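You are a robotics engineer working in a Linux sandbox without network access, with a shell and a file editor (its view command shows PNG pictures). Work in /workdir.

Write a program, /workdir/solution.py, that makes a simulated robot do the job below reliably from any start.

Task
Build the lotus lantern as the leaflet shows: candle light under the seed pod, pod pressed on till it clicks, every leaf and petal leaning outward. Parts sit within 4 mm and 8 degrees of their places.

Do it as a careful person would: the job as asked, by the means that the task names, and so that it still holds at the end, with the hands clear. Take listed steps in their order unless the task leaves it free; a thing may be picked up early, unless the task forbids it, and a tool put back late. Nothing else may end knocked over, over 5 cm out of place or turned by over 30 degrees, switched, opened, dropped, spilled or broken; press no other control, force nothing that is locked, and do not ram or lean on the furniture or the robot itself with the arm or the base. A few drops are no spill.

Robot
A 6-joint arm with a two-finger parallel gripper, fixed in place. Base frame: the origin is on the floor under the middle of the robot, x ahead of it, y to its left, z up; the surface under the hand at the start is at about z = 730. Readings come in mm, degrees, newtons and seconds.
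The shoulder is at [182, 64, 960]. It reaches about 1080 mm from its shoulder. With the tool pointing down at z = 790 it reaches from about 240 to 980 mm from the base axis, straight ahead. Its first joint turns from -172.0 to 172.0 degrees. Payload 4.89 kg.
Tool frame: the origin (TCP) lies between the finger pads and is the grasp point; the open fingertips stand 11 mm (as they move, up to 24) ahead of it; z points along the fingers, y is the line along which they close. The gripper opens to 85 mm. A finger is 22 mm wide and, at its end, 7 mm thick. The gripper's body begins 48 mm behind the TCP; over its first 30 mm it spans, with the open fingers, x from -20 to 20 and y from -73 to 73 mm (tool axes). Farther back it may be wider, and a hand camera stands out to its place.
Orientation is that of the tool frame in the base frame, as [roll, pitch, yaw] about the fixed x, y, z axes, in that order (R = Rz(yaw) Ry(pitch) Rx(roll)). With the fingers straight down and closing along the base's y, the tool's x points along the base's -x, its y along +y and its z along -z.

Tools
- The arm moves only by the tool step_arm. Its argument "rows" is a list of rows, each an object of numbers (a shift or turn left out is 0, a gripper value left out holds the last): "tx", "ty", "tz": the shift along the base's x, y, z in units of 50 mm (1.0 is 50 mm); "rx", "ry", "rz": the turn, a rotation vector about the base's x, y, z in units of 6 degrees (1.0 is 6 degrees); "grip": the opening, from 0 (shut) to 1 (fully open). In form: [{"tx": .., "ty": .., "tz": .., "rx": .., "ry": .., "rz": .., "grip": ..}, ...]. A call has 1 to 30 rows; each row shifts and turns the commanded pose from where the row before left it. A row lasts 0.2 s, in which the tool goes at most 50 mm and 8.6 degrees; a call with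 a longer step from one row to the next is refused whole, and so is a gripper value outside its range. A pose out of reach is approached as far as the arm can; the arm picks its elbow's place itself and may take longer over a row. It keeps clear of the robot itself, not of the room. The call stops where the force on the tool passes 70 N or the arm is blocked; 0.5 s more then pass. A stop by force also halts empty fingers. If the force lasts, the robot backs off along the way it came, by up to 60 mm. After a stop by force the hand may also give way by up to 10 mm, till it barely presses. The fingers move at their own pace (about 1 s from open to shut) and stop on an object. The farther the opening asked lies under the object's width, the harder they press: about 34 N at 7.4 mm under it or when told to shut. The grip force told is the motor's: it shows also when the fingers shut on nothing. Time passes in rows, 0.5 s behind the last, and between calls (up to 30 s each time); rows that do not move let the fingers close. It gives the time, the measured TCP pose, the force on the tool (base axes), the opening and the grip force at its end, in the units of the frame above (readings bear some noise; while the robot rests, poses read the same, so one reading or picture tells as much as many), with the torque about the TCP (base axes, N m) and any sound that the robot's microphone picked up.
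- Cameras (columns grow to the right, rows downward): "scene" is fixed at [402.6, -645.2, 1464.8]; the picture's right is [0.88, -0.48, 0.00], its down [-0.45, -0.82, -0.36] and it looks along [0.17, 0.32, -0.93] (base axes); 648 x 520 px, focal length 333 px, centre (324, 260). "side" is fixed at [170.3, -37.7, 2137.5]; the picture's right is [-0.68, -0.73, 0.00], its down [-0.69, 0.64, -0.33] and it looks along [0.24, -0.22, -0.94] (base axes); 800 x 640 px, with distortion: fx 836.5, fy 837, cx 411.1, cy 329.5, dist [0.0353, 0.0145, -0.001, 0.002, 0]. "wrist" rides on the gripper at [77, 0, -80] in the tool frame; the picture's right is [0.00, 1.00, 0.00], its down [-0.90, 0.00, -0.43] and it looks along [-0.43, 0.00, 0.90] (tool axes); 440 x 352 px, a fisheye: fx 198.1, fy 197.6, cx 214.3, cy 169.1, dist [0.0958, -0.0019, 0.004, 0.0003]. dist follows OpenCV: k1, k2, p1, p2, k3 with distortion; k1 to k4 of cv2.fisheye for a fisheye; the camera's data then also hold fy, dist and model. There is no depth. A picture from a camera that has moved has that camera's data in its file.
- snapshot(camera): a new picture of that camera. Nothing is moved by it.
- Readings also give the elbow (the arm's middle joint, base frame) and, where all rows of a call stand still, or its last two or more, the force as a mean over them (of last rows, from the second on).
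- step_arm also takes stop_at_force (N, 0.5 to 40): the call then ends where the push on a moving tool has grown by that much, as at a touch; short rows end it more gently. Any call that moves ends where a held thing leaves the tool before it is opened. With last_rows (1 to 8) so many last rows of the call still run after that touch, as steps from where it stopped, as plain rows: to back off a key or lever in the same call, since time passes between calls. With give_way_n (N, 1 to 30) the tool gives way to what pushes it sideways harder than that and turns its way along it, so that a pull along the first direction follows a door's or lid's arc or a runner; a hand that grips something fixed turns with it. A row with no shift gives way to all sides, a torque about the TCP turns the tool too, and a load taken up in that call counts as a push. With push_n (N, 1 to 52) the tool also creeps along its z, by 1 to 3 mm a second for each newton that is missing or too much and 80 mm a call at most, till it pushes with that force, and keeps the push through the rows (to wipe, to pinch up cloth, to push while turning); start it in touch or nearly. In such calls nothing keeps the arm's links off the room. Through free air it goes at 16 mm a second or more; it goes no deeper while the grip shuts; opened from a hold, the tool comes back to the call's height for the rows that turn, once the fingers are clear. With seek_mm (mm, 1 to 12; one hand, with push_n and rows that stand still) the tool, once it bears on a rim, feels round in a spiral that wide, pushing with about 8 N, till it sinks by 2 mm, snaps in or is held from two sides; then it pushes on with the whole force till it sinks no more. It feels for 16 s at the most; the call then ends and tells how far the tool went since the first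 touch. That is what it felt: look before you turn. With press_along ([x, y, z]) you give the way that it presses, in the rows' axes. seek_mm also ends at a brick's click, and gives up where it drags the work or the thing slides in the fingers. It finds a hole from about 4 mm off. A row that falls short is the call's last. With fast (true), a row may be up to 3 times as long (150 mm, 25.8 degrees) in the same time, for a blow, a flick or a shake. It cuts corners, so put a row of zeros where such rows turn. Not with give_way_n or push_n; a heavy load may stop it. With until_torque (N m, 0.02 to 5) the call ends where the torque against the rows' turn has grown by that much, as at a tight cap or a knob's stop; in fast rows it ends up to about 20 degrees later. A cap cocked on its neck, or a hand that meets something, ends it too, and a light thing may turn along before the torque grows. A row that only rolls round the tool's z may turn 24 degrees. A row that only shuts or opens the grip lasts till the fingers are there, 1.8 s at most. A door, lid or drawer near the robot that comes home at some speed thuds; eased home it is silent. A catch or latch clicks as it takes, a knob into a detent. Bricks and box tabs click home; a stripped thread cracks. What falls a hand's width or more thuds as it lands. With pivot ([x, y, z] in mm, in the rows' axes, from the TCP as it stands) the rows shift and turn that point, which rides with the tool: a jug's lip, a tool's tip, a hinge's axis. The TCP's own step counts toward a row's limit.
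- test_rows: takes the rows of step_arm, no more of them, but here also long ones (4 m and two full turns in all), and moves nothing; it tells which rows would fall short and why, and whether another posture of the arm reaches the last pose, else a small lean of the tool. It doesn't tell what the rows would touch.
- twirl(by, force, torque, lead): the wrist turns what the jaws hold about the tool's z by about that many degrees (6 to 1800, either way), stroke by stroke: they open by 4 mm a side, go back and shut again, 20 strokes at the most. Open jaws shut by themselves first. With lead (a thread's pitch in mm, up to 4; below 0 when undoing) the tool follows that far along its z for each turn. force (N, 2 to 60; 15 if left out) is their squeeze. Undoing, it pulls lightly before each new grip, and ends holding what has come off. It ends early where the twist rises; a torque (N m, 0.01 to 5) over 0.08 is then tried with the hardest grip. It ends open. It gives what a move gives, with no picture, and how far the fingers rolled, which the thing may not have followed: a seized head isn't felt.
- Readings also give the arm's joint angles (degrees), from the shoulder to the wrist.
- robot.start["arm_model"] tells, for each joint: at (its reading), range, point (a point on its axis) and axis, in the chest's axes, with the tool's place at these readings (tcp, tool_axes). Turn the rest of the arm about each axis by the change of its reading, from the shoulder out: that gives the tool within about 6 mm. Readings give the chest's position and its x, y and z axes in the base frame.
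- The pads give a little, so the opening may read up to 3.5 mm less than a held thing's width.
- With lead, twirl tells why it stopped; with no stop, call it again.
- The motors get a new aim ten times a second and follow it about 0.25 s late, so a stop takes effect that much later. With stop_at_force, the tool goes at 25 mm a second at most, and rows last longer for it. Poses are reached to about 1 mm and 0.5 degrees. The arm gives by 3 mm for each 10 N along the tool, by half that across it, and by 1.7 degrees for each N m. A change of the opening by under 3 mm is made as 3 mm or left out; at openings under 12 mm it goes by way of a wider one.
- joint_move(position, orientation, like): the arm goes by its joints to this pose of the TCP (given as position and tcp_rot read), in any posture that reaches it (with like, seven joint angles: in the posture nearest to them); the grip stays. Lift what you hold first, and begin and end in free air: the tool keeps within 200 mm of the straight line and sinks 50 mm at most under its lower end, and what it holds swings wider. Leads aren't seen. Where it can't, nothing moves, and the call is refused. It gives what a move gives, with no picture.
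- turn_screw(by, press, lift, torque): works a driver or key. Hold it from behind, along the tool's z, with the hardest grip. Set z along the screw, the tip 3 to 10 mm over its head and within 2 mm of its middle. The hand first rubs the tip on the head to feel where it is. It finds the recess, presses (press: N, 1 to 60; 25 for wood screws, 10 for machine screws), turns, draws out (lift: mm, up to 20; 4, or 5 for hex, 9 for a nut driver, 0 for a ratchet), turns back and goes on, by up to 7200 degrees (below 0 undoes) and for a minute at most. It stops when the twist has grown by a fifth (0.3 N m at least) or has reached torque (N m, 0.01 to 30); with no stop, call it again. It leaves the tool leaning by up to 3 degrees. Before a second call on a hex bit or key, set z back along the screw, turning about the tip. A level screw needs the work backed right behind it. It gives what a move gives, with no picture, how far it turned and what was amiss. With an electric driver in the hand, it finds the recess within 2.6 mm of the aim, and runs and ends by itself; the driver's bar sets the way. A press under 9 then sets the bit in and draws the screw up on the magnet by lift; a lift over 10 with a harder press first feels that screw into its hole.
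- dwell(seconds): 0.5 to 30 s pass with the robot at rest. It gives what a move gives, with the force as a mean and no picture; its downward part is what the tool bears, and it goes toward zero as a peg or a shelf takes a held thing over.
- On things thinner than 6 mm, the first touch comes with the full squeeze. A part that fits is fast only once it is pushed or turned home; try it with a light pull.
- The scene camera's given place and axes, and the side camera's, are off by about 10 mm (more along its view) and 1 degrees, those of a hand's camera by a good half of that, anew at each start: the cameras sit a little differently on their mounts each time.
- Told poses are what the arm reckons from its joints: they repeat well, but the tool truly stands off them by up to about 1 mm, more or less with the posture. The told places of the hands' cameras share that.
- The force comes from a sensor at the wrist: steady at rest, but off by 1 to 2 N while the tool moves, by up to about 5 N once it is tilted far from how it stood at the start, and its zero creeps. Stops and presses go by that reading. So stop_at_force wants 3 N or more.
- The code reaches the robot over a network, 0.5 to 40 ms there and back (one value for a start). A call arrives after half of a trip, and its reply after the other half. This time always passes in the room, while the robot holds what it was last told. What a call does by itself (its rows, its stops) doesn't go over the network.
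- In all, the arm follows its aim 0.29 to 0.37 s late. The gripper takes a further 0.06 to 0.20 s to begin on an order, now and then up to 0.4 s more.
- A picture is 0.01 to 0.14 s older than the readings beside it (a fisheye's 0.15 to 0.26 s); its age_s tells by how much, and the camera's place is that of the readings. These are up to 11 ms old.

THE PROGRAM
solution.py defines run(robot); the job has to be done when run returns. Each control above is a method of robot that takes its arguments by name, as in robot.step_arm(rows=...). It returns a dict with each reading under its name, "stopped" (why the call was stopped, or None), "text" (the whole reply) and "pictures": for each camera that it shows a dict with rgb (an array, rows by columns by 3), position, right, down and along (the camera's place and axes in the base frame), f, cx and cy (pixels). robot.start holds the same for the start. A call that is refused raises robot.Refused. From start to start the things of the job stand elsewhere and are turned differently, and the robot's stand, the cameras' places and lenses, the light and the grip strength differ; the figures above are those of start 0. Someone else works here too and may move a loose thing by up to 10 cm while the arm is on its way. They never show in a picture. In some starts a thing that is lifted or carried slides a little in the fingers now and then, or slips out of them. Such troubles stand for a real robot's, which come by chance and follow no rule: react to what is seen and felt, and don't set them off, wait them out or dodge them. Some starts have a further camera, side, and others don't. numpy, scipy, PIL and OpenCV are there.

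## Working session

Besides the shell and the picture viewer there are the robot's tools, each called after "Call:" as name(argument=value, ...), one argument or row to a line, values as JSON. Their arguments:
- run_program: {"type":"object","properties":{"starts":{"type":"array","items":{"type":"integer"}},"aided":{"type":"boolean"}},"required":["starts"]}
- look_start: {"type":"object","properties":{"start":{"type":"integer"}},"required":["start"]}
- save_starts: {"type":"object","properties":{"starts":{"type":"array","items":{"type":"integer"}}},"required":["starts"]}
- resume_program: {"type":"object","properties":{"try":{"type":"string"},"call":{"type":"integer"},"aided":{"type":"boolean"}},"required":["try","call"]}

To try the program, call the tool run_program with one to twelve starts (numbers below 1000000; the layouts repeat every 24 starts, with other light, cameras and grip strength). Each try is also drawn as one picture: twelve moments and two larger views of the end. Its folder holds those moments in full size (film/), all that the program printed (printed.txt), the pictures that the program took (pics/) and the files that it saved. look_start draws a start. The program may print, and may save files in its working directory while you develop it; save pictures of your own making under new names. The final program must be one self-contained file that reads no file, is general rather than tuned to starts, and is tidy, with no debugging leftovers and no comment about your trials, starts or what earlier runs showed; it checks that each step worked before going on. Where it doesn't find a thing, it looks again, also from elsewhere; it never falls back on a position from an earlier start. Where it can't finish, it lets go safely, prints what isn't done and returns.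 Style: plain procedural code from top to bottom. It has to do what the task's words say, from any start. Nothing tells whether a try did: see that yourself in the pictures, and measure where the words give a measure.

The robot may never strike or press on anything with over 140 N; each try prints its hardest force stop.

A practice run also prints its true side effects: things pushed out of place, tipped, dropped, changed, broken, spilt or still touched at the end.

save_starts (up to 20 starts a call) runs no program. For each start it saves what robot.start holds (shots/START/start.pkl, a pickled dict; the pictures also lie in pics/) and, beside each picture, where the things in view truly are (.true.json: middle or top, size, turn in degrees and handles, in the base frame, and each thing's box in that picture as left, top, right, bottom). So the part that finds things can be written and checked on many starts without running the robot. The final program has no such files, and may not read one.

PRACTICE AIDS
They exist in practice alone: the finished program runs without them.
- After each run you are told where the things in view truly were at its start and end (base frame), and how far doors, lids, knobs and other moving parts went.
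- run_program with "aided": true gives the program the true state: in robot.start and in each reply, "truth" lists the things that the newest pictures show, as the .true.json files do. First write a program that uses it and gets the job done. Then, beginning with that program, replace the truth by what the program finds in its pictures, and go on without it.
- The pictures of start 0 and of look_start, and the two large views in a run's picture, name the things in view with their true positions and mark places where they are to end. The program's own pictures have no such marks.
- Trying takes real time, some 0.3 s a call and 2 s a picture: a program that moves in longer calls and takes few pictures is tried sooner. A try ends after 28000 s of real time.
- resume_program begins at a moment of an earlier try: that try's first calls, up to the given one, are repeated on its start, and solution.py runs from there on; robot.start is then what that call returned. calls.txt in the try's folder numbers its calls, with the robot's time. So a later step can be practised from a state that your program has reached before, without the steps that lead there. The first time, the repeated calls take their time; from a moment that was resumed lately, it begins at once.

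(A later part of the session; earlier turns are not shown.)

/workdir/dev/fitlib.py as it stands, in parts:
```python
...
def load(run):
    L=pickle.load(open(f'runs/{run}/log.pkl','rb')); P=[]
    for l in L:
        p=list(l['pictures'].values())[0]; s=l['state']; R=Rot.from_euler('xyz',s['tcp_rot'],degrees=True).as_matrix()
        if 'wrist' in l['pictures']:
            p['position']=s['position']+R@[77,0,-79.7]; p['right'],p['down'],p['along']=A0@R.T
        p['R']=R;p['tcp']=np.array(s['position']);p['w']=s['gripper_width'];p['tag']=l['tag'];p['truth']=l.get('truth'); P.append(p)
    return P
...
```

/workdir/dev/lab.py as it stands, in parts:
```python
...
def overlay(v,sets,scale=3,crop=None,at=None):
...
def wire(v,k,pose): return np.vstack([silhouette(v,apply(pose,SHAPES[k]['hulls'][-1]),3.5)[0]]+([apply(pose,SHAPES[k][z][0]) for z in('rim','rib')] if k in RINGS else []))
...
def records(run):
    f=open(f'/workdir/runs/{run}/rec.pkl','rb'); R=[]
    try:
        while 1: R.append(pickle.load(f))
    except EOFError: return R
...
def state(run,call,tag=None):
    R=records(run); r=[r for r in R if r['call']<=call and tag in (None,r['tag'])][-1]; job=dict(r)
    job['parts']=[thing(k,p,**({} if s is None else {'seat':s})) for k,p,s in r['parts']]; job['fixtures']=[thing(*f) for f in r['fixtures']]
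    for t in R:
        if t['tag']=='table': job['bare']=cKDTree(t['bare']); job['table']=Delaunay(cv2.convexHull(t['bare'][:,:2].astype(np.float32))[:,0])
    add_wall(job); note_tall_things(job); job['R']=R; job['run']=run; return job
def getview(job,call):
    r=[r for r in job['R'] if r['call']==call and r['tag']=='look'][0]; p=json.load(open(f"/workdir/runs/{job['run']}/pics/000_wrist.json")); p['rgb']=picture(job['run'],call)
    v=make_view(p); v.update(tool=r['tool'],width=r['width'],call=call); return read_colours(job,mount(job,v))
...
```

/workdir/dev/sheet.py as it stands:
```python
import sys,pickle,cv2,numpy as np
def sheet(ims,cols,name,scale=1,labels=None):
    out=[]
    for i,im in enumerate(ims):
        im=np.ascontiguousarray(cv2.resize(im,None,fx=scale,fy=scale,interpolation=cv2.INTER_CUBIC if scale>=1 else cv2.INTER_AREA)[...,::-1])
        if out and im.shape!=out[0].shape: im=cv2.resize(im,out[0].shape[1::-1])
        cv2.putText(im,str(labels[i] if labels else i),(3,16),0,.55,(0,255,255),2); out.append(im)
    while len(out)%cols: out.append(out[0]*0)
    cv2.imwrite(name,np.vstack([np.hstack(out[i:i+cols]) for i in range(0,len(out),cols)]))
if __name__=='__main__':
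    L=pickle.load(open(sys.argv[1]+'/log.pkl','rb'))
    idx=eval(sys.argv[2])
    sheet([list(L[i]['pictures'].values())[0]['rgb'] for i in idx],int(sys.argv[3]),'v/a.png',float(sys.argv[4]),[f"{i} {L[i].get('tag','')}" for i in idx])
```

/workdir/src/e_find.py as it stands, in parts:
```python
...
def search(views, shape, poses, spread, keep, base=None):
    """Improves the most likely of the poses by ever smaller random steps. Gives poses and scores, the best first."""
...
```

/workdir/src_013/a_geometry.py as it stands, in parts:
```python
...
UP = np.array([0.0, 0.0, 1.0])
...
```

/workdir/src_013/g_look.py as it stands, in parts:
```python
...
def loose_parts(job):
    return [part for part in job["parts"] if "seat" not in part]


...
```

```bash
cd /workdir; for s in 265 266 268 269 272 274 275 277 278 279; do mkdir -p /tmp/pre/$s; sed '/DROPPED/,$d' runs/015_start$s/out.txt > /tmp/pre/$s/out.txt; echo "END" >> /tmp/pre/$s/out.txt; python3 dev/brief.py /tmp/pre/$s | grep -v "approach True" | cut -c1-170; done
```

```text
== /tmp/pre/265
   ok: caF poF piC whC whC whC
239 353 TASK pink(-80,134,z10 r533 t59) push [-44. -44.] n13 lean2 m1.82 cpu33
252 377 pushed at 0.0 load 0.7
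258 383 parts 20 new ['pink(-86,126,z8 r530 t58) 1.70'] gone ['pink(-80,134,z10 r533 t59)']
   ok: piC grF grF grF whC
420 611 TASK green(90,-338,z18 r938 t52) fit c3.4 w56 o62 lean17 t36T m1.75 cpu42
427 626 !! stopped in row 6: LOST [] [-1.2, -0.6, -0.5] 39.4
430 632 take False w 56.6
436 639 parts 20 new ['green(110,-351,z14 r961 t43) 1.59'] gone ['green(90,-338,z18 r938 t52)']
   ok: grC grF piF piC piF piF piF piF piC piF piC piF piF whF whF whF whC
1011 1501 TASK white(-294,-256,z6 r640 t72) fit c5.0 w41 o56 lean52 t20 m1.80 cpu86
1018 1512 !! stopped in row 5: LOST [] [-0.3, -2.4, -1.9] 25.0
1022 1521 take False w 41.0
1028 1530 parts 20 new ['white(-278,-261,z6 r652 t72) 1.73'] gone ['white(-294,-256,z6 r640 t72)']
   ok: whC whC whC whC whC whF
END
== /tmp/pre/266
   ok: caF
89 132 TASK pod(-254,154,z26 r498 t0) fit c0.2 w45 o60 lean3 t-3 m1.40 cpu18
97 143 take True w 44.9
107 157 press False 12.9:1 12.9:3 12.8:6 12.6:8 12.7:5
116 167 press False 12.8:-0 12.5:2 12.4:4 12.3:7 12.4:5
124 176 press False 13.4:3 13.3:5 13.3:7 13.3:6
133 187 press False 13.2:1 13.2:2 13.0:6 12.7:8 10.4:-1
142 197 press False 13.2:0 13.1:3 12.9:6 12.8:8 12.9:5
150 210 PUT (0.0, 59.9) pod(-327,-56,z24 r591 t0)
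150 210 FIT False pod (0, 59.9)
166 229 TASK pod(-327,-56,z25 r591 t0) fit c0.2 w45 o60 lean3 t4 m1.36 cpu19
173 241 take False w 0.0
179 246 parts 20 new ['pod(-306,25,z26 r542 t0) 1.54'] gone ['pod(-327,-56,z25 r591 t0)']
   ok: poF piC piC piC whC whC grC
389 577 TASK white(-87,-407,z6 r1017 t72) push [-86. 36.] n19 lean37 m1.85 cpu49
403 606 pushed at 0.0 load 0.3
409 613 parts 20 new ['white(-135,-409,z6 r992 t72) 1.79'] gone ['white(-87,-407,z6 r1017 t72)']
   ok: grF grF grF grF piF piF piC piF piF piF piC piF piF
893 1328 TASK pink(229,348,z9 r906 t58) fit c5.2 w55 o65 lean14 t44T m1.86 cpu83
902 1346 take True w 54.8
903 1350 !! ['out of reach, approached as far as the arm can: row 15 (row 15: joint 3 at its end (1 is at the shou'] [0.3, -0.1, 0.9] 54.8
904 1351 !! ['out of reach, approached as far as the arm can: row 3 (row 3: joint 3 at its end (1 is at the should'] [0.0, -0.7, 0.6] 54.8
910 1361 PUT (0.0, 69.8) pink(-223,-55,z9 r657 t58)
910 1361 FIT False pink (3, 60.8)
   ok: piF whF whF whF whC whF
END
== /tmp/pre/268
   ok: caF
90 133 TASK pod(8,334,z25 r574 t0) fit c0.2 w45 o60 lean3 t4 m1.51 cpu22
98 147 take True w 44.5
109 162 press False 12.8:0 12.3:2 12.3:5 12.2:7 12.1:11 12.2:4
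119 173 press False 12.4:-0 11.9:1 11.9:5 11.9:7 11.9:9 11.9:6
128 183 press False 12.5:0 12.3:2 12.2:5 12.2:7 12.2:5
137 193 press False 13.2:-0 12.3:2 12.2:5 12.2:7 12.2:5
146 204 press False 13.3:0 12.1:2 12.0:5 12.0:7 12.0:5
154 216 PUT (0.0, 59.5) pod(-256,-192,z24 r612 t0)
154 216 FIT False pod (0, 59.5)
170 233 base q0.66 n1874 [0.2 -0.1 0.]
170 233 TASK pod(-256,-191,z25 r611 t0) fit c0.2 w45 o60 lean3 t4 m1.44 cpu23
178 245 take True w 44.8
188 258 press False 12.7:-0 12.1:1 12.1:5 12.1:7 12.1:5
197 268 press False 12.6:-0 12.2:1 12.2:5 12.1:7 12.1:5
213 287 !! ['heard: snap'] [-4.9, 2.7, 12.3] 44.8
214 288 press True 12.7:0 11.8:0 10.8:0 8.6:0 7.7:0 5.6:0 2.6:1 1.5:0 1.3:3 1.2:5 1.1:9 0.2:11 0.2:6
216 292 FIT True pod (0, 59.8)
226 301 base q0.62 n1423 [-0.4 0.1 0.]
   ok: piC grC grF grF grC grF grF piF piF piF piF piF piF piF piC piF whC
806 1148 TASK white(-240,-223,z5 r647 t72) fit c3.5 w41 o56 lean28 t44T m1.72 cpu80
814 1164 take True w 40.9
824 1178 press False 14.5:0 13.3:0 12.7:2 11.5:3 11.4:3
827 1180 load q0.66/k0.70 [0. 0. -0.] [0. 0. 0.]
845 1203 press True 14.7:0 13.7:0 12.6:0 11.5:1 9.4:0 7.3:0 4.4:0 1.6:0 0.8:0 -0.4:0 -1.8:1 -1.8:4 -1.9:9 -1.9:4 -2.1:1 -2.1:0 -2.2:3 True@1.7
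847 1207 FIT True white (2, 55.9)
   ok: whC whF whF whC whF
END
== /tmp/pre/269
   ok: caF poF piC piC
188 280 TASK white(70,-392,z6 r999 t72) push [-47. 38.] n13 lean37 m1.84 cpu28
202 307 pushed at 0.0 load 0.2
208 315 parts 20 new ['white(39,-361,z6 r955 t72) 1.79'] gone ['white(70,-392,z6 r999 t72)']
   ok: grC grF grF grC grF whC
397 598 TASK green(-53,-275,z23 r829 t37) push [1. -63.] n13 lean2 m1.60 cpu47
410 623 pushed at 0.0 load -0.3
416 630 parts 20 new ['green(-39,-330,z21 r876 t34) 1.65'] gone ['green(-53,-275,z23 r829 t37)']
   ok: grF piF piF piF piC piF piF piF piF piF whC
828 1235 TASK white(-271,-182,z7 r609 t71) fit c2.8 w41 o56 lean35 t36T m1.82 cpu76
837 1252 take True w 40.9
839 1256 load q0.64/k0.41 [5.1 0.6 -1.5] [0.3 -13.6 -0.4]
839 1256 base q0.63 n71 [0.2 -0.5 -0.]
841 1258 base q0.44 n25 [0.2 0.2 0.]
847 1266 press False 14.3:-0 13.3:-0 12.6:1 12.4:4 12.5:3
850 1268 base q0.45 n26 [0.1 0.1 0.1]
857 1277 press False 14.7:0 13.5:-0 11.7:0 11.7:2 11.5:5 11.5:5
860 1280 base q0.37 n24 [0.2 0.2 0.1]
880 1305 press True 14.4:-0 13.8:-0 12.6:0 11.6:1 9.4:1 7.5:1 4.4:0 1.7:1 0.9:1 -0.7:1 -1.5:1 -3.3:1 -3.9:1 -5.2:2 -5.4:5 -5.5:7 -5.5:3 -5.5:3 -5.5:3 aside [0.7 0.] True@
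882 1308 FIT True white (2, 55.9)
888 1317 rack white rack moved 3.6 q0.91
   ok: whF whC whF whC whF
END
== /tmp/pre/272
   ok: caF poF whC whC whC
213 310 TASK green(70,-411,z14 r1017 t43) carry c1.3 w56 o71 lean32 t76 m1.70 cpu39
219 324 !! stopped in row 6: LOST [] [0.2, 0.1, -0.1] 43.9
220 326 !! stopped in row 7: FORCEo [] [0.4, 0.5, 0.6] 0.0
222 330 take False w 56.4
   ok: grC
256 384 TASK green(237,-293,z13 r1050 t43) carry c4.4 w57 o63 lean39 t6 m1.74 cpu41
264 402 !! stopped in row 1: LOST [] [0.5, 0.9, -0.6] 21.6
265 405 !! stopped in row 10: FORCE [] [0.7, 0.6, 1.2] 0.0
267 409 take False w 55.2
   ok: grC grF grF grF grF piF piC piF piF piC piF piF piC piF piF piF whF whF whC whF whC whF
END
== /tmp/pre/274
   ok: caF poF whC whC grC grC whC piC
297 468 TASK pink(-5,204,z22 r626 t57) push [14. -91.] n19 lean2 m1.67 cpu45
310 492 pushed at 0.0 load 0.1
316 498 parts 20 new ['pink(-5,126,z10 r646 t58) 1.89'] gone ['pink(-5,204,z22 r626 t57)']
   ok: piC grF grF grF grF piF piF piC piF piF piC piF piF piF piC piF whF whC whF whF whC whF
END
== /tmp/pre/275
   ok: caF
90 128 TASK pod(-318,263,z24 r266 t0) fit c1.4 w45 o60 lean28 t-28 m1.68 cpu24
98 138 take True w 44.3
108 151 press False 12.6:0 12.4:2 12.3:6 12.2:9 12.3:3
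117 160 press False 13.1:0 12.1:1 12.0:6 11.9:9 12.0:4
126 170 press False 12.9:1 12.4:2 12.3:6 12.3:9 12.3:4
135 180 press False 13.1:-0 12.2:0 12.2:5 12.1:7 12.1:5
144 190 press False 12.7:0 12.2:2 12.0:6 12.0:8 12.0:6
152 202 PUT (0.0, 59.3) pod(-296,-120,z24 r441 t0)
152 202 FIT False pod (0, 59.3)
   ok: poF whC piC
266 366 TASK pink(113,123,z12 r700 t66) carry c0.8 w55 o65 lean6 t60 m1.81 cpu39
274 379 take True w 54.8
275 382 !! ["out of reach, approached as far as the arm can: row 15 (row 15: the arm would meet the robot's body;"] [-0.2, 0.3, -0.6] 54.8
276 384 !! ['heard: thud'] [-0.3, 0.4, -0.5] 70.5
277 384 !! ["out of reach, approached as far as the arm can: row 1 (row 1: the arm would meet the robot's body; s"] [-0.3, 0.5, -0.6] 70.5
277 384 PUT (0.0, 69.8) pink(-352,-208,z8 r483 t58)
278 385 !! ["out of reach, approached as far as the arm can: row 1 (row 1: the arm would meet the robot's body; s"] [-0.1, 0.3, -0.6] 85.3
280 386 !! ["out of reach, approached as far as the arm can: row 1 (row 1: the arm would meet the robot's body; s"] [-0.3, 0.2, -0.8] 85.3
282 387 !! ["out of reach, approached as far as the arm can: row 1 (row 1: the arm would meet the robot's body; s"] [-0.1, 0.3, -0.8] 85.3
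283 387 parts 20 new ['pink(-258,165,z8 r326 t58) 1.83'] gone ['pink(-292,142,z123 r298 t61)']
   ok: whC whC grF grF grF grC grF piF piF piC piF
653 911 TASK pink(146,-118,z9 r801 t58) fit c3.0 w55 o61 lean22 t36 m1.87 cpu64
658 922 !! stopped in row 1: LOST [] [-1.0, 1.0, 0.5] 4.3
660 926 take False w 4.3
666 935 parts 20 new ['pink(155,-126,z8 r812 t58) 1.77'] gone ['pink(146,-118,z9 r801 t58)']
666 935 TASK pink(155,-126,z8 r812 t58) fit c2.9 w55 o70 lean22 t36T m1.77 cpu67
673 954 take False w 18.9
679 963 parts 20 new ['pink(145,-114,z8 r798 t58) 1.82'] gone ['pink(155,-126,z8 r812 t58)']
   ok: piF piC piF piC piF piF piF whC
947 1358 TASK white(-177,-393,z6 r732 t71) fit c3.4 w41 o56 lean27 t44T m1.83 cpu91
955 1374 take True w 40.8
965 1387 press False 14.8:0 13.6:-0 12.7:2 12.0:3 11.9:3
986 1411 press True 15.0:-0 13.1:1 12.5:1 11.5:3 9.4:0 6.6:0 3.9:0 3.1:1 1.4:1 0.9:1 -1.0:1 -1.5:2 -1.7:6 -1.6:4 -1.5:1 -1.5:1 -1.6:2 aside [0. 0.7] True@1.7
988 1415 FIT True white (3, 55.8)
994 1423 rack white rack moved 3.5 q0.54
   ok: whF whF whF
END
== /tmp/pre/277
   ok: caF poF piC
161 229 TASK white(4,-159,z20 r760 t59) carry c2.3 w14 o29 lean17 t68 m1.75 cpu20
169 239 load q0.58/k0.24 [-0.2 0.9 -0.1] [0.1 0.2 0.]
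169 239 take True w 14.0
170 241 !! stopped in row 7: LOST [] [-0.1, 0.3, 0.0] 0.0
172 245 PUT (0.0, 29.0) white(-224,-183,z6 r603 t72)
178 252 SURVEY ['green(-296,-101,z13 r493 t43)', 'green(-121,-241,z18 r715 t56)', 'green(122,-307,z18 r942 t52)', 'green(48,-399,z13 r947 t43)', 'pink(-73,133,z10 r568 t5
202 282 parts 20 new ['white(-129,-99,z6 r616 t109) 1.54'] gone []
   ok: whC whC piC
292 426 TASK white(228,-338,z5 r1046 t73) push [4. 89.] n19 lean37 m1.83 cpu37
306 456 pushed at 0.0 load -0.2
312 463 parts 20 new ['white(250,-274,z5 r1029 t73) 1.82'] gone ['white(228,-338,z5 r1046 t73)']
312 463 TASK white(250,-274,z5 r1029 t73) push [11. 36.] n8 lean37 m1.82 cpu42
325 488 pushed at 0.0 load 0.3
332 501 parts 20 new ['white(250,-250,z5 r1016 t72) 1.71'] gone ['white(250,-274,z5 r1029 t73)']
332 501 TASK white(250,-250,z5 r1016 t72) push [-36. -51.] n13 lean46 m1.71 cpu46
345 525 pushed at 0.0 load -0.2
351 533 parts 20 new ['white(232,-275,z6 r1014 t72) 1.82'] gone ['white(250,-250,z5 r1016 t72)']
   ok: whC
377 577 TASK pink(-73,133,z10 r568 t59) push [-49. -77.] n19 lean2 m1.86 cpu55
390 605 pushed at 0.0 load -0.2
396 610 parts 20 new ['pink(-74,126,z9 r568 t58) 1.75'] gone ['pink(-73,133,z10 r568 t59)'] doubted 1
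   ok: piC grF
465 706 TASK green(-121,-242,z18 r715 t56) carry c4.7 w57 o63 lean35 t30 m1.67 cpu62
473 725 take False w 6.0
479 732 rack green rack moved 20.9 q0.69
479 732 parts 20 new ['green(-117,-242,z18 r719 t53) 1.54'] gone ['green(-121,-242,z18 r715 t56)']
479 732 TASK green(-117,-242,z18 r719 t53) carry c3.8 w57 o63 lean10 t43T m1.54 cpu64
486 748 take False w 9.2
492 753 rack green rack moved 4.6 q0.64
   ok: grC grF grF grC grF
657 996 TASK pink(-341,-199,z8 r545 t57) fit c1.9 w55 o70 lean30 t27 m1.85 cpu73
665 1008 take True w 54.9
672 1018 press False 16.4:4 16.4:3
678 1024 press False 16.5:5 16.5:3
697 1046 press True 14.8:-0 14.1:0 11.8:0 10.8:0 9.7:0 6.6:1 4.5:0 2.2:0 0.7:2 0.6:4 0.3:8 0.3:4 0.5:1 0.5:1 0.5:3 aside [-0.1 0.] True@1.7
699 1050 FIT True pink (4, 69.9)
   ok: piF piF piC piF piF piC piF piC piF
991 1487 TASK pink(243,348,z8 r873 t58) carry c1.2 w55 o70 lean1 t60T m1.83 cpu99
1000 1505 take True w 54.9
1001 1507 !! stopped in row 5: LOST [] [1.2, 0.3, 0.2] 0.0
1003 1512 PUT (0.0, 69.9) pink(-240,312,z9 r388 t58)
1009 1518 parts 20 new ['pink(220,324,z8 r848 t58) 1.52'] gone []
   ok: piF whF whF whF whC whC whF
END
== /tmp/pre/278
   ok: caF
90 121 TASK pod(-7,342,z24 r612 t0) fit c0.2 w45 o60 lean3 t4 m1.61 cpu16
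98 137 take True w 44.3
108 150 press False 12.4:0 11.7:1 11.6:3 11.6:7 11.6:4
118 161 press False 12.4:0 11.7:0 11.6:2 11.6:5 11.5:9 11.5:4
128 172 press False 12.4:0 11.5:0 11.2:3 11.2:5 11.2:7 11.2:6
138 183 press False 12.9:0 11.7:0 11.2:3 11.2:5 11.2:7 11.2:5
148 194 press False 12.9:-0 11.2:1 11.2:3 11.1:5 11.0:9 11.0:5
156 207 PUT (0.0, 59.3) pod(-311,-184,z24 r558 t0)
156 207 FIT False pod (0, 59.3)
   ok: poF piC piC whC
295 410 TASK white(143,-401,z5 r1023 t73) carry c6.5 w41 o56 lean43 t116 m1.81 cpu33
303 430 take False w 9.3
309 435 parts 20 new ['white(131,-404,z5 r1016 t73) 1.66'] gone ['white(143,-401,z5 r1023 t73)']
   ok: piC grC whC
400 583 TASK white(131,-403,z6 r1016 t73) push [-93. -1.] n19 lean27 m1.80 cpu49
414 612 pushed at 0.0 load -0.0
420 617 parts 20 new ['white(81,-426,z4 r996 t73) 1.76'] gone ['white(131,-403,z6 r1016 t73)']
   ok: whC grF
483 708 TASK green(-164,-283,z14 r725 t45) fit c4.8 w56 o66 lean18 t27T m1.72 cpu54
489 719 !! stopped in row 6: LOST [] [0.3, -0.1, -0.3] 40.0
492 725 take False w 56.7
   ok: grF grF grC
596 880 TASK green(-216,-375,z14 r772 t43) fit c1.3 w56 o71 lean23 t20T m1.75 cpu59
604 896 take True w 56.4
614 911 press False 14.8:0 13.6:-0 13.1:1 12.3:3 12.3:3
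636 936 press True 14.8:0 14.0:1 12.6:1 10.9:1 9.4:1 7.4:1 4.3:0 1.5:1 0.6:0 -1.0:1 -1.7:1 -2.0:2 -2.2:4 -2.6:7 -2.6:5 -2.6:5 -2.4:3 -2.5:5 True@1.7
638 940 FIT True green (0, 71.4)
   ok: piF piF piF piF piC piF piF piF piF whF whF
1071 1542 TASK white(-351,-393,z5 r726 t71) fit c3.5 w41 o56 lean43 t27 m1.83 cpu90
1079 1553 take True w 40.9
1084 1564 load q0.61/k0.66 [-0. 0. 0.] [0. 0. 0.]
1090 1572 press False 14.2:0 13.3:2 13.0:2 12.8:5 12.8:5
1093 1574 load q0.67/k0.66 [-0. 0. 0.] [0. 0. 0.]
1096 1578 press False 15.4:3 15.4:3
1104 1587 press False 14.5:-0 13.6:1 13.1:3 12.8:3
1107 1589 load q0.67/k0.68 [-0. 0. 0.] [0. 0. 0.]
1112 1596 press False 15.2:0 14.2:2 13.3:4 13.3:1
1115 1598 load q0.64/k0.63 [-0. 0. 0.] [0. 0. 0.]
1120 1604 press False 15.0:1 14.9:3 14.8:7 14.9:3
1129 1622 PUT (0.0, 55.9) white(-280,-263,z5 r643 t72)
1129 1622 FIT False white (1, 55.9)
   ok: whF whC whF
END
== /tmp/pre/279
   ok: caF poF piC whC whC piC grC grF grF grF grF piF piF piF piC piF piF piF piF piC piF whC whF whF whC whF whC whC whF
END
```

```bash
cd /workdir && for s in 265 266 268 269 272 274 275 277 278 279; do echo == $s; sed -n '/TASK pod/,/FIT True pod/p' runs/015_start$s/out.txt | grep -E "TASK|load|press|approach" | sed -E 's/^ *([0-9]+) +[0-9]+ +/\1 /; s/ +/ /g; s/(press (True|False)).*/\1/; s/\[ /[/g' | awk '{printf "%s; ", $0} /press True/ {print ""}' | sed -E 's/[0-9]+ press/P/g; s/\[-?0\. ?-?0\. ?-?0\. ?\] ?//g' | cut -c1-700; done
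```

```text
== 265
90 TASK pod(34,342,z24 r617 t0) fit c0.2 w45 o60 lean3 t-3 m1.61 cpu14; 92 approach True q0.98 s1.0 [-0. -0.3 -0. ]; 98 load q0.86/k0.78 [-0.1 -0.4 -0.2] [-0. 0.1 -0. ]; P True; 
== 266
89 TASK pod(-254,154,z26 r498 t0) fit c0.2 w45 o60 lean3 t-3 m1.40 cpu18; 91 approach True q0.97 s1.0 [-0.4 -0.4 -0. ]; 97 load q0.85/k0.70 [-0.5 -0.1 -0.7] ; P False; 110 load q0.89/k0.90 ; P False; 119 load q0.85/k0.85 ; P False; 127 load q0.91/k0.90 ; P False; 136 load q0.94/k0.91 ; P False; 146 load q0.95/k0.94 ; 166 TASK pod(-327,-56,z25 r591 t0) fit c0.2 w45 o60 lean3 t4 m1.36 cpu19; 168 approach True q0.86 s1.0 [-0.1 -0. 0. ]; 185 TASK pod(-306,25,z26 r542 t0) fit c0.2 w45 o60 lean3 t4 m1.51 cpu20; 188 approach True q0.95 s1.0 [0.4 0.6 -0. ]; 194 load q0.89/k0.75 [-0.5 -0.1 -1. ] ; P True; 
== 268
90 TASK pod(8,334,z25 r574 t0) fit c0.2 w45 o60 lean3 t4 m1.51 cpu22; 92 approach True q0.96 s1.0 [-0.2 0.5 -0. ]; 98 load q0.91/k0.49 [-0.8 0.1 -1.1] ; P False; 112 load q0.91/k0.91 ; P False; 122 load q0.89/k0.85 ; P False; 131 load q0.90/k0.91 ; P False; 140 load q0.86/k0.83 ; P False; 150 load q0.95/k0.96 ; 170 TASK pod(-256,-191,z25 r611 t0) fit c0.2 w45 o60 lean3 t4 m1.44 cpu23; 172 approach True q0.74 s1.0 [0. -0.4 -0. ]; 178 load q0.93/k0.69 [-0.6 0.1 -0.7] ; P False; 191 load q0.89/k0.89 ; P False; 200 load q0.85/k0.85 ; P True; 
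== 269
89 TASK pod(245,284,z24 r915 t0) fit c0.2 w45 o60 lean4 t-3 m1.70 cpu13; 92 approach True q0.96 s1.0 [-0.3 0.4 0. ]; 98 load q0.84/k0.50 [-0.1 0.9 0.5] [0. 0.1 0. ]; P True; 
== 272
89 TASK pod(-98,354,z25 r472 t0) fit c0.2 w45 o60 lean3 t4 m1.50 cpu13; 91 approach True q0.95 s1.0 [0. -0.1 0. ]; 97 load q0.96/k0.63 [-0.5 0.4 -1.1] ; P True; 
== 274
89 TASK pod(177,347,z24 r795 t0) fit c0.2 w45 o60 lean3 t-3 m1.66 cpu15; 91 approach True q0.87 s1.0 [0.2 0.3 0. ]; 97 load q0.93/k0.71 [0.1 -0.6 -0.1] ; P True; 
== 275
90 TASK pod(-318,263,z24 r266 t0) fit c1.4 w45 o60 lean28 t-28 m1.68 cpu24; 92 approach True q1.00 s1.0 [0.1 -0.4 -0. ]; 98 load q0.99/k0.97 [0.1 0.1 -0.4] ; P False; 111 load q0.82/k0.74 ; P False; 120 load q0.95/k0.84 ; P False; 129 load q0.85/k0.76 ; P False; 138 load q0.84/k0.81 ; P False; 148 load q0.99/k0.95 ; 168 TASK pod(-296,-119,z24 r441 t0) fit c0.3 w45 o60 lean3 t-3 m1.54 cpu26; 170 approach True q0.95 s1.0 [-0.1 -0.1 0. ]; 176 load q0.91/k0.82 [-0.5 0.2 -0.2] ; P True; 
== 277
88 TASK pod(59,365,z23 r692 t0) fit c0.2 w45 o60 lean3 t-3 m1.68 cpu14; 90 approach True q1.00 s1.0 [0.1 0.2 -0. ]; 96 load q0.96/k0.90 [-0.1 -0.2 0.1] [0. 0.2 -0. ]; P True; 
== 278
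90 TASK pod(-7,342,z24 r612 t0) fit c0.2 w45 o60 lean3 t4 m1.61 cpu16; 92 approach True q0.96 s1.0 [0.3 0.3 -0. ]; 98 load q0.87/k0.45 [-0.2 0.8 -0.5] ; P False; 111 load q0.93/k0.85 ; P False; 121 load q0.92/k0.77 [-0. 0.3 -0.4] ; P False; 131 load q0.90/k0.91 ; P False; 141 load q0.89/k0.88 ; P False; 152 load q0.98/k0.99 ; 172 TASK pod(-312,-184,z24 r558 t0) fit c0.2 w45 o60 lean3 t4 m1.41 cpu17; 174 approach True q0.81 s1.0 [-0.1 0.2 0. ]; 180 load q0.88/k0.72 [-0.6 0.1 -0.6] [0. 0.1 -0. ]; P True; 
== 279
88 TASK pod(13,320,z24 r583 t0) fit c0.2 w45 o60 lean3 t4 m1.64 cpu18; 90 approach True q0.97 s1.0 [-0.1 0. -0. ]; 96 load q0.92/k0.86 [-0. -0.4 0. ] ; P True; 
```

```bash
cd /workdir && ls runs/015_start268; sed -n '186,188p' runs/015_start268/calls.txt | cut -c1-400; grep -n "SEARCH =" -A2 src_011/h_work.py; grep -l seek_mm dev/*.py; python3 - <<'EOF'
import pickle,glob
L=pickle.load(open('/workdir/runs/007_start0/log.pkl','rb')); print({k:v for k,v in L[3]['state'].items() if k not in('pictures','truth')})
EOF
```

```text
calls.txt
film
film.png
out.txt
pics
printed.txt
rec.pkl
solution.py
186 255.5 s step_arm
187 256.8 s step_arm
188 257.6 s step_arm
8:SEARCH = np.array([(0, 0), (1, 0), (-1, 0), (0, 1), (0, -1), (2, 0), (-2, 0), (1, 1), (-1, -1), (1, -1), (-1, 1)])
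9-
10-
dev/e3.py
{'stopped': None, 'text': "time_s: 10.9\nposition: [607.6, -337.4, 888.9]\ntcp_rot: [-179.9, -0.2, 14.1]\ncontact_force: [-0.6, 0.2, 0.2]\nmean force: [-0.38, -0.01, 0.13]\ntorque: [-0.02, -0.12, 0.03]\ngripper_width: 85.2\ngrip_force: 0.1\njoint angles: [-43.7, 27.4, 0.0, 94.3, 121.7, 89.8, 122.2]\nelbow: [206.0, -129.8, 1337.0]\njoints allow a turn about the tool's z of: [50.0, -290.0]\nchest position: [0.1, 0.0, 960.1]\nchest axes: [[1.0, 0.0, 0.0], [0.0, 1.0, 0.0], [0.0, 0.0, 1.0]]", 'time_s': 10.9, 'position': [607.6, -337.4, 888.9], 'tcp_rot': [-179.9, -0.2, 14.1], 'contact_force': [-0.6, 0.2, 0.2], 'mean force': [-0.38, -0.01, 0.13], 'torque': [-0.02, -0.12, 0.03], 'gripper_width': 85.2, 'grip_force': 0.1, 'joint angles': [-43.7, 27.4, 0.0, 94.3, 121.7, 89.8, 122.2], 'elbow': [206.0, -129.8, 1337.0], "joints allow a turn about the tool's z of": [50.0, -290.0], 'chest position': [0.1, 0.0, 960.1], 'chest axes': [[1.0, 0.0, 0.0], [0.0, 1.0, 0.0], [0.0, 0.0, 1.0]]}
```

```bash
cd /workdir && grep -n seek -B3 -A3 dev/e3.py | cut -c1-200 | head -40; grep -h -i "seek\|felt\|spiral" -r runs/00[3-6]_*/printed.txt runs/00[3-6]_*/*.txt | cut -c1-250 | sort | uniq | head -12; python3 - <<'EOF'
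import pickle,glob
for d in sorted(glob.glob('/workdir/runs/00[56]_*'))[:4]:
    try: L=pickle.load(open(d+'/log.pkl','rb'))
    except Exception as e: print(d,e); continue
    print(d,len(L),[l.get('tag') for l in L][:30])
EOF
```

```text
51-        a.snap(tag='pre'); st(a.grip(0),'shut'); a.go([474.1,-253.2,860]); a.snap(tag='candle')
52-        a.go([629.9,-330,860],toolR(120)); st(a.go([629.9,-330,820],step=10),'over'); a.snap(tag='over')
53-        st(rel([0,0,-25],12,stop_at_force=4),'down'); a.snap(tag='down')
54:        if a.p[2]>811: r=robot.step_arm(rows=[{'tx':0}]*3,push_n=8,seek_mm=3); print(r['text']); a.last=r
55-        st(a.grip(32)); a.go([629.9,-330,880]); a.snap(tag='placed')
56-        a.go([715.4,34.8,880],toolR(90),grip=64); st(a.go([715.4,34.8,786],step=15)); a.snap(tag='pre'); st(a.grip(0),'shut')
57-        a.go([715.4,34.8,930]); a.snap(tag='pod'); a.go([629.9,-330,930],toolR(120)); st(a.go([629.9,-330,845],step=15),'over'); a.snap(tag='over')
/workdir/runs/005_start0 13 ['pre', 'shut', 'lift', 'down', 'after', 'pressed', 'after', 'left', 'pre', 'shut', 'lift', 'down', 'left']
/workdir/runs/005_start24 31 ['pre', 'shut0.5', 'shut0.8', 'shut0.2', 'pre', 'shut0.5', 'lift', 'tilted', 'touch', 'pressed', 'pre', 'shut0.42', 'shut0.65', 'shut0.8', 'shut0.15', 'pre', 'shut0.42', 'lift', 'tilted', 'touch', 'pressed', 'pre', 'shut0.42', 'shut0.8', 'shut0.15', 'pre', 'shut0.42', 'lift', 'tilted', 'touch']
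/workdir/runs/005_start48 15 ['pre', 'candle', 'over', 'down', 'placed', 'pre', 'pod', 'over', 'down', 'pressed', 'placed', 'rack0', 'rack1', 'base0', 'base1']
/workdir/runs/006_start120 22 ['pre', 'shut', 'lift', 'turned', 'z-0.5', 'z-2', 'z-3.5', 'z-5', 'pre', 'shut', 'lift', 'turned', 'z-0.5', 'z-2', 'z-3.5', 'pre', 'shut', 'lift', 'turned', 'z-0.5', 'z-2', 'z-3.5']
```

```bash
cd /workdir && cat > dev/drops.py <<'EOF'
import sys,re
for f in sys.argv[1:]:
    L=open(f+'/out.txt').read().split('\n'); k=[i for i,l in enumerate(L) if 'DROPPED' in l][0]; out=[]
    for l in L[k:]:
        l=re.sub(r'\s+',' ',l).strip(); c=l.split(' ')[0]
        if 'DROPPED' in l: out.append('\n  %s DROP %s:'%(c,' '.join(l.split(' ')[3:6])))
        elif 'SURVEY' in l: out.append('S')
        elif 'TASK' in l: m=re.search(r'TASK (\w)\w+\((\S+?) .*?\) (\w)\w+ (\S+)',l); out.append('%s:%s(%s)%s%s'%(c,m[1],m[2],m[3].upper(),m[4][1:] if m[3]!='p' else ''))
        elif ' parts ' in l: m=re.search(r'parts (\d+) new \[(.*?)\] gone \[(.*?)\]',l); out.append('[%s%s%s]'%(m[1],''.join(' +%s %s %s'%x for x in re.findall(r'\((\S+) r\d+ (t\d+)\) (\d\.\d)',m[2])),' -' if m[3] else ''))
        elif 'False' in l and 'press' not in l: out.append(l.split(' ')[2]+'!')
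        elif 'left the tool' in l: out.append('LOST')
        elif 'Error' in l or 'line ' in l and 'solution' in l: out.append(l[-50:])
    print('==',f,' '.join(out))
EOF
python3 dev/drops.py runs/015_start*
cat > dev/t52.py <<'EOF'
from lab import *
import re
# pictures after each forced drop
ims=[];L=[]
for d in sorted(glob.glob('runs/%s_*'%sys.argv[1])):
    run=os.path.basename(d); R=records(run)
    for l in open(d+'/out.txt'):
        if 'DROPPED' in l:
            c=int(l.split()[0]); u=[r for r in R if r['tag']=='check' and r['call']>c]
            if not u: continue
            job=state(run,u[0]['call']); v=getview(job,u[0]['views'][0]); ims.append(overlay(v,[(wire(v,p['kind'],p['pose'])[::2],(0,0,255)) for p in loose_parts(job)],1.6,(380,380),job['base'][:3,3]+60*UP)); L.append('%s:%d'%(run[-3:],c))
sheet(ims,5,'v/a.png',1,L)
EOF
python3 dev/t52.py 015
```

```text
== runs/015_start265 
  1140 DROP white r54 z197: FIT! S 1203:w(-184,-400,z6)F5.1 1275:w(-104,-216,z18)C4.3 1295:w(-232,-207,z6)C1.7 LOST [19 +-289,-186,z6 t72 1.8 -] 1312:w(-289,-186,z6)C1.7 1332:w(-319,-128,z6)F5.0 S [20 +235,410,z30 t55 0.8] [19 -] S S S [20 +247,444,z20 t88 0.8] 1487:w(247,444,z20)P approach! 1496:w(247,444,z20)P [19 -] S S S [20 +250,442,z22 t86 0.8] 1607:w(250,442,z22)P approach! 1615:w(250,442,z22)P approach! 1625:w(250,442,z22)P S
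== runs/015_start266 
  1125 DROP white r53 z198: FIT! [20 +189,70,z50 t32 0.9] [20 +96,-33,z14 t92 1.4 -] 1154:w(-344,17,z7)F5.0 1193:w(-360,-87,z7)F5.0 S S S S S S S S S
== runs/015_start268 
  983 DROP white r47 z178: FIT! [20 +0,-76,z87 t37 1.5] 1000:w(0,-76,z87)F5.7 1041:w(-167,84,z6)C1.7 1061:w(-240,14,z6)C1.7 1081:w(-255,-95,z6)F5.1 1120:w(122,-334,z6)C5.8 1142:w(-239,-318,z6)F5.1 
  1155 DROP white r47 z176: FIT! [20 +69,37,z84 t45 1.3] 1172:w(69,37,z84)P 1191:w(72,32,z84)C5.4 1211:w(-231,-110,z6)C1.9 1231:w(-255,-192,z6)F5.1Traceback (most recent call last):
  File "/workdir/dev/drops.py", line 9, in <module>
    elif ' parts ' in l: m=re.search(r'parts (\d+) new \[(.*?)\] gone \[(.*?)\]',l); out.append('[%s%s%s]'%(m[1],''.join(' +%s %s %s'%x for x in re.findall(r'\((\S+) r\d+ (t\d+)\) (\d\.\d)',m[2])),' -' if m[3] else ''))
                                                                                                            ~^^^
TypeError: 'NoneType' object is not subscriptable
```

View /workdir/v/a.png

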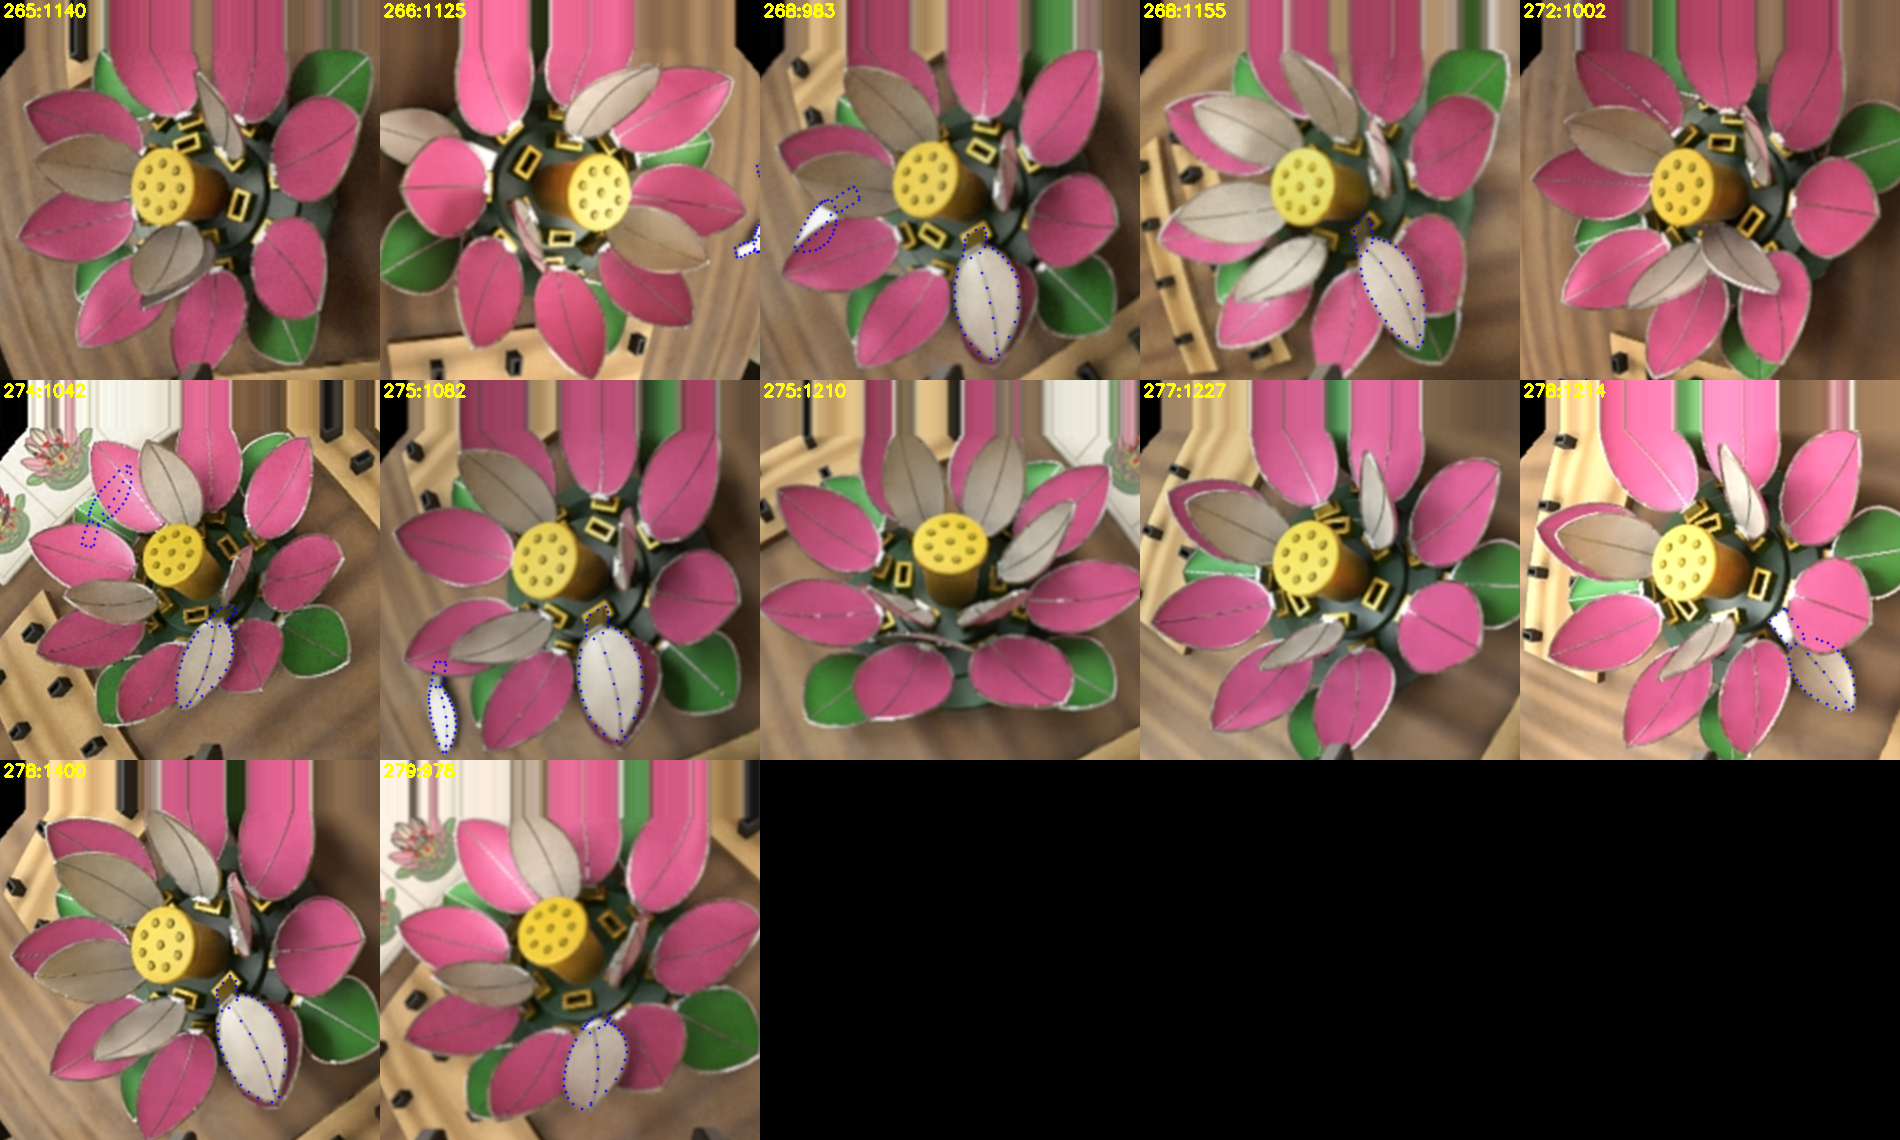

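```bash
cd /workdir && sed -i "s/elif ' parts ' in l:/elif ' new [' in l:/" dev/drops.py && python3 dev/drops.py runs/015_start2{69,72,74,75,77,78,79}; tail -12 runs/015_start269/out.txt | cut -c1-200
```

```text
== runs/015_start269 
  1019 DROP white r44 z199: FIT! [20 +47,-50,z82 t70 1.3] File "solution.py", line 2067, in run File "solution.py", line 1974, in run File "solution.py", line 1960, in build File "solution.py", line 2016, in g File "solution.py", line 1936, in do_task File "solution.py", line 2016, in g File "solution.py", line 1826, in check_lantern =!  multiply sequence by non-int of type 'numpy.bool'
== runs/015_start272 
  1002 DROP white r39 z198: FIT! S 1059:w(-98,-358,z6)C1.7 1080:w(-239,-160,z6)F5.2 1118:w(-255,-279,z6)F5.0 S [20 +268,429,z19 t98 0.9] [19 -] S S S [20 +266,444,z6 t103 0.9] 1274:w(266,444,z6)P approach! [19 -] S S S [20 +246,429,z19 t92 0.8] 1375:w(246,429,z19)P approach! [19 -] S
== runs/015_start274 
  1042 DROP white r69 z198: FIT! [20 +-69,25,z75 t36 1.3] 1059:w(-69,25,z75)C5.9 LOST take! [20 +-56,17,z64 t46 1.1 -] 1072:w(-44,-25,z94)C2.6 1098:w(-57,18,z64)P [19 -] S [20 +-56,17,z64 t47 1.0] 1151:w(-56,17,z64)P [19 -] S [20 +261,406,z35 t41 0.8] 1201:w(-216,-88,z6)F2.6 1239:w(-327,-256,z6)F5.1 1277:w(170,35,z7)C4.7 1297:w(-215,-88,z7)F5.5 [19 -] S S [20 +213,-102,z54 t37 0.8] [20 +233,-100,z73 t14 0.8 -] S S S S S
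== runs/015_start275 
  1082 DROP white r47 z177: FIT! [20 +0,-77,z87 t37 1.5] 1099:w(0,-77,z87)F4.9 1136:w(-233,-8,z6)F5.1 S [20 +24,-190,z67 t2 1.2 -] 1198:w(23,-190,z65)F2.0 
  1210 DROP white r95 z223: FIT! S [20 +-434,272,z84 t22 1.0] [20 +-429,308,z57 t16 0.8 -] 1257:w(-429,308,z57)C3.0 approach! [19 -] S S [20 +288,456,z10 t93 0.8] S S S S S
== runs/015_start277 
  1227 DROP white r115 z198: FIT! [20 +-97,-200,z21 t65 1.6] 1250:w(-97,-200,z22)P [20 +-90,-154,z24 t69 1.5 -] 1269:w(-90,-154,z24)P [20 +-73,-97,z24 t58 1.2 -] 1288:w(-73,-97,z24)P [20 +-72,-96,z24 t65 1.0 -] 1307:w(-72,-96,z24)P [20 +-74,-93,z25 t70 1.1 -] 1326:w(-74,-93,z25)P [20 +-72,-90,z25 t63 1.1 -] 1345:w(-72,-90,z25)P [20 +-73,-78,z23 t59 1.0 -] 1364:w(-73,-78,z23)P 1383:w(-73,-78,z23)P approach! 1397:w(-79,-399,z5)C2.3 1418:w(-208,-272,z6)C2.1 1438:w(-288,-266,z6)F5.8 1474:w(-213,-403,z6)C2.3 1494:w(-311,-391,z5)C2.3 1514:w(-232,-360,z5)C2.4 1534:w(-327,-281,z6)F5.2 S [20 +-76,-70,z19 t59 1.0 -] 1597:w(-76,-70,z19)P 1616:w(-76,-70,z19)P 1635:w(-76,-70,z19)P approach! 1643:w(-76,-70,z19)P 1662:w(-76,-70,z19)P S S S S S S S
== runs/015_start278 
  1214 DROP white r106 z198: FIT! [20 +-50,-87,z12 t94 1.2] 1231:w(-50,-87,z12)C3.7 1251:w(-240,-161,z6)F5.0 1290:w(-344,95,z6)F6.3 1329:w(187,-268,z7)C5.1 1351:w(-223,-342,z6)F5.0 LOST take! [20 +-232,-321,z5 t72 1.7 -] 1368:w(-232,-321,z5)C1.7 1388:w(-295,-263,z6)F5.1 
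  1400 DROP white r47 z189: FIT! [20 +0,-77,z87 t38 1.5] 1417:w(0,-77,z87)F5.3
== runs/015_start279 
  978 DROP white r93 z198: FIT! [20 +-77,25,z81 t24 1.1] 1001:w(-43,-25,z94)C2.6 1027:w(0,50,z94)C2.6 1054:w(-78,26,z81)P [20 +-80,17,z81 t23 1.2 -] 1073:w(-80,17,z81)P 1092:w(-80,14,z82)P [20 +-73,18,z78 t13 1.0 -] 1111:w(-73,18,z78)F6.8 LOST FIT! [20 +195,-121,z38 t45 0.8] [19 -] S 1205:w(-70,-333,z12)F1.5 1242:w(-247,-175,z6)F3.7 1298:w(-224,-63,z6)F5.0 1337:w(-231,43,z7)C1.9 1357:w(-279,-56,z6)F5.5 S [20 +243,434,z13 t103 1.0] 1420:w(243,434,z13)P approach! 1430:w(243,434,z13)P 1449:w(243,434,z13)P 1468:w(243,434,z13)P approach! 1476:w(243,434,z13)P approach! 1486:w(243,434,z13)P approach! [19 -] S S [20 +-32,62,z85 t50 0.8] [19 -] S [20 +247,432,z15 t101 1.0] 1600:w(247,432,z15)P 1619:w(247,432,z15)P approach! 1627:w(247,432,z15)P approach! 1636:w(247,432,z15)P [19 -] S [20 +-33,63,z84 t51 0.8] [19 -] S [20 +-32,62,z84 t48 0.8] 1729:w(-32,62,z84)P [20 +-38,62,z80 t52 1.2 -] 1748:w(-38,62,z80)P [20 +-28,61,z81 t49 1.2 -] 1767:w(-28,61,z81)P [20 +-20,50,z65 t64 1.1 -] 1786:w(-20,50,z65)P 1805:w(-21,49,z66)P 1824:w(-22,47,z64)P 1844:w(-21,47,z64)P 1863:w(-22,47,z64)P 1882:w(-23,45,z64)P File "solution.py", line 2067, in run File "solution.py", line 1974, in run File "solution.py", line 1960, in build File "solution.py", line 2016, in g File "solution.py", line 1923, in do_task File "solution.py", line 2016, in g File "solution.py", line 1670, in push File "solution.py", line 199, in move File "solution.py", line 2016, in g File "solution.py", line 157, in send File "solution.py", line 1994, in f 'time'] > D.get('limit', 3300): raise TimeoutError TimeoutError
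    r = f(*a, **k)
  File "solution.py", line 1936, in do_task
    check_lantern(job)
    ~~~~~~~~~~~~~^^^^^
  File "solution.py", line 2016, in g
    r = f(*a, **k)
  File "solution.py", line 1826, in check_lantern
    parts, right = parts + [seen] * (seen["quality"] > 0.3), False
                           ~~~~~~~^~~~~~~~~~~~~~~~~~~~~~~~~
TypeError: can't multiply sequence by non-int of type 'numpy.bool'

1036 1548   END cpu88 mem288
```

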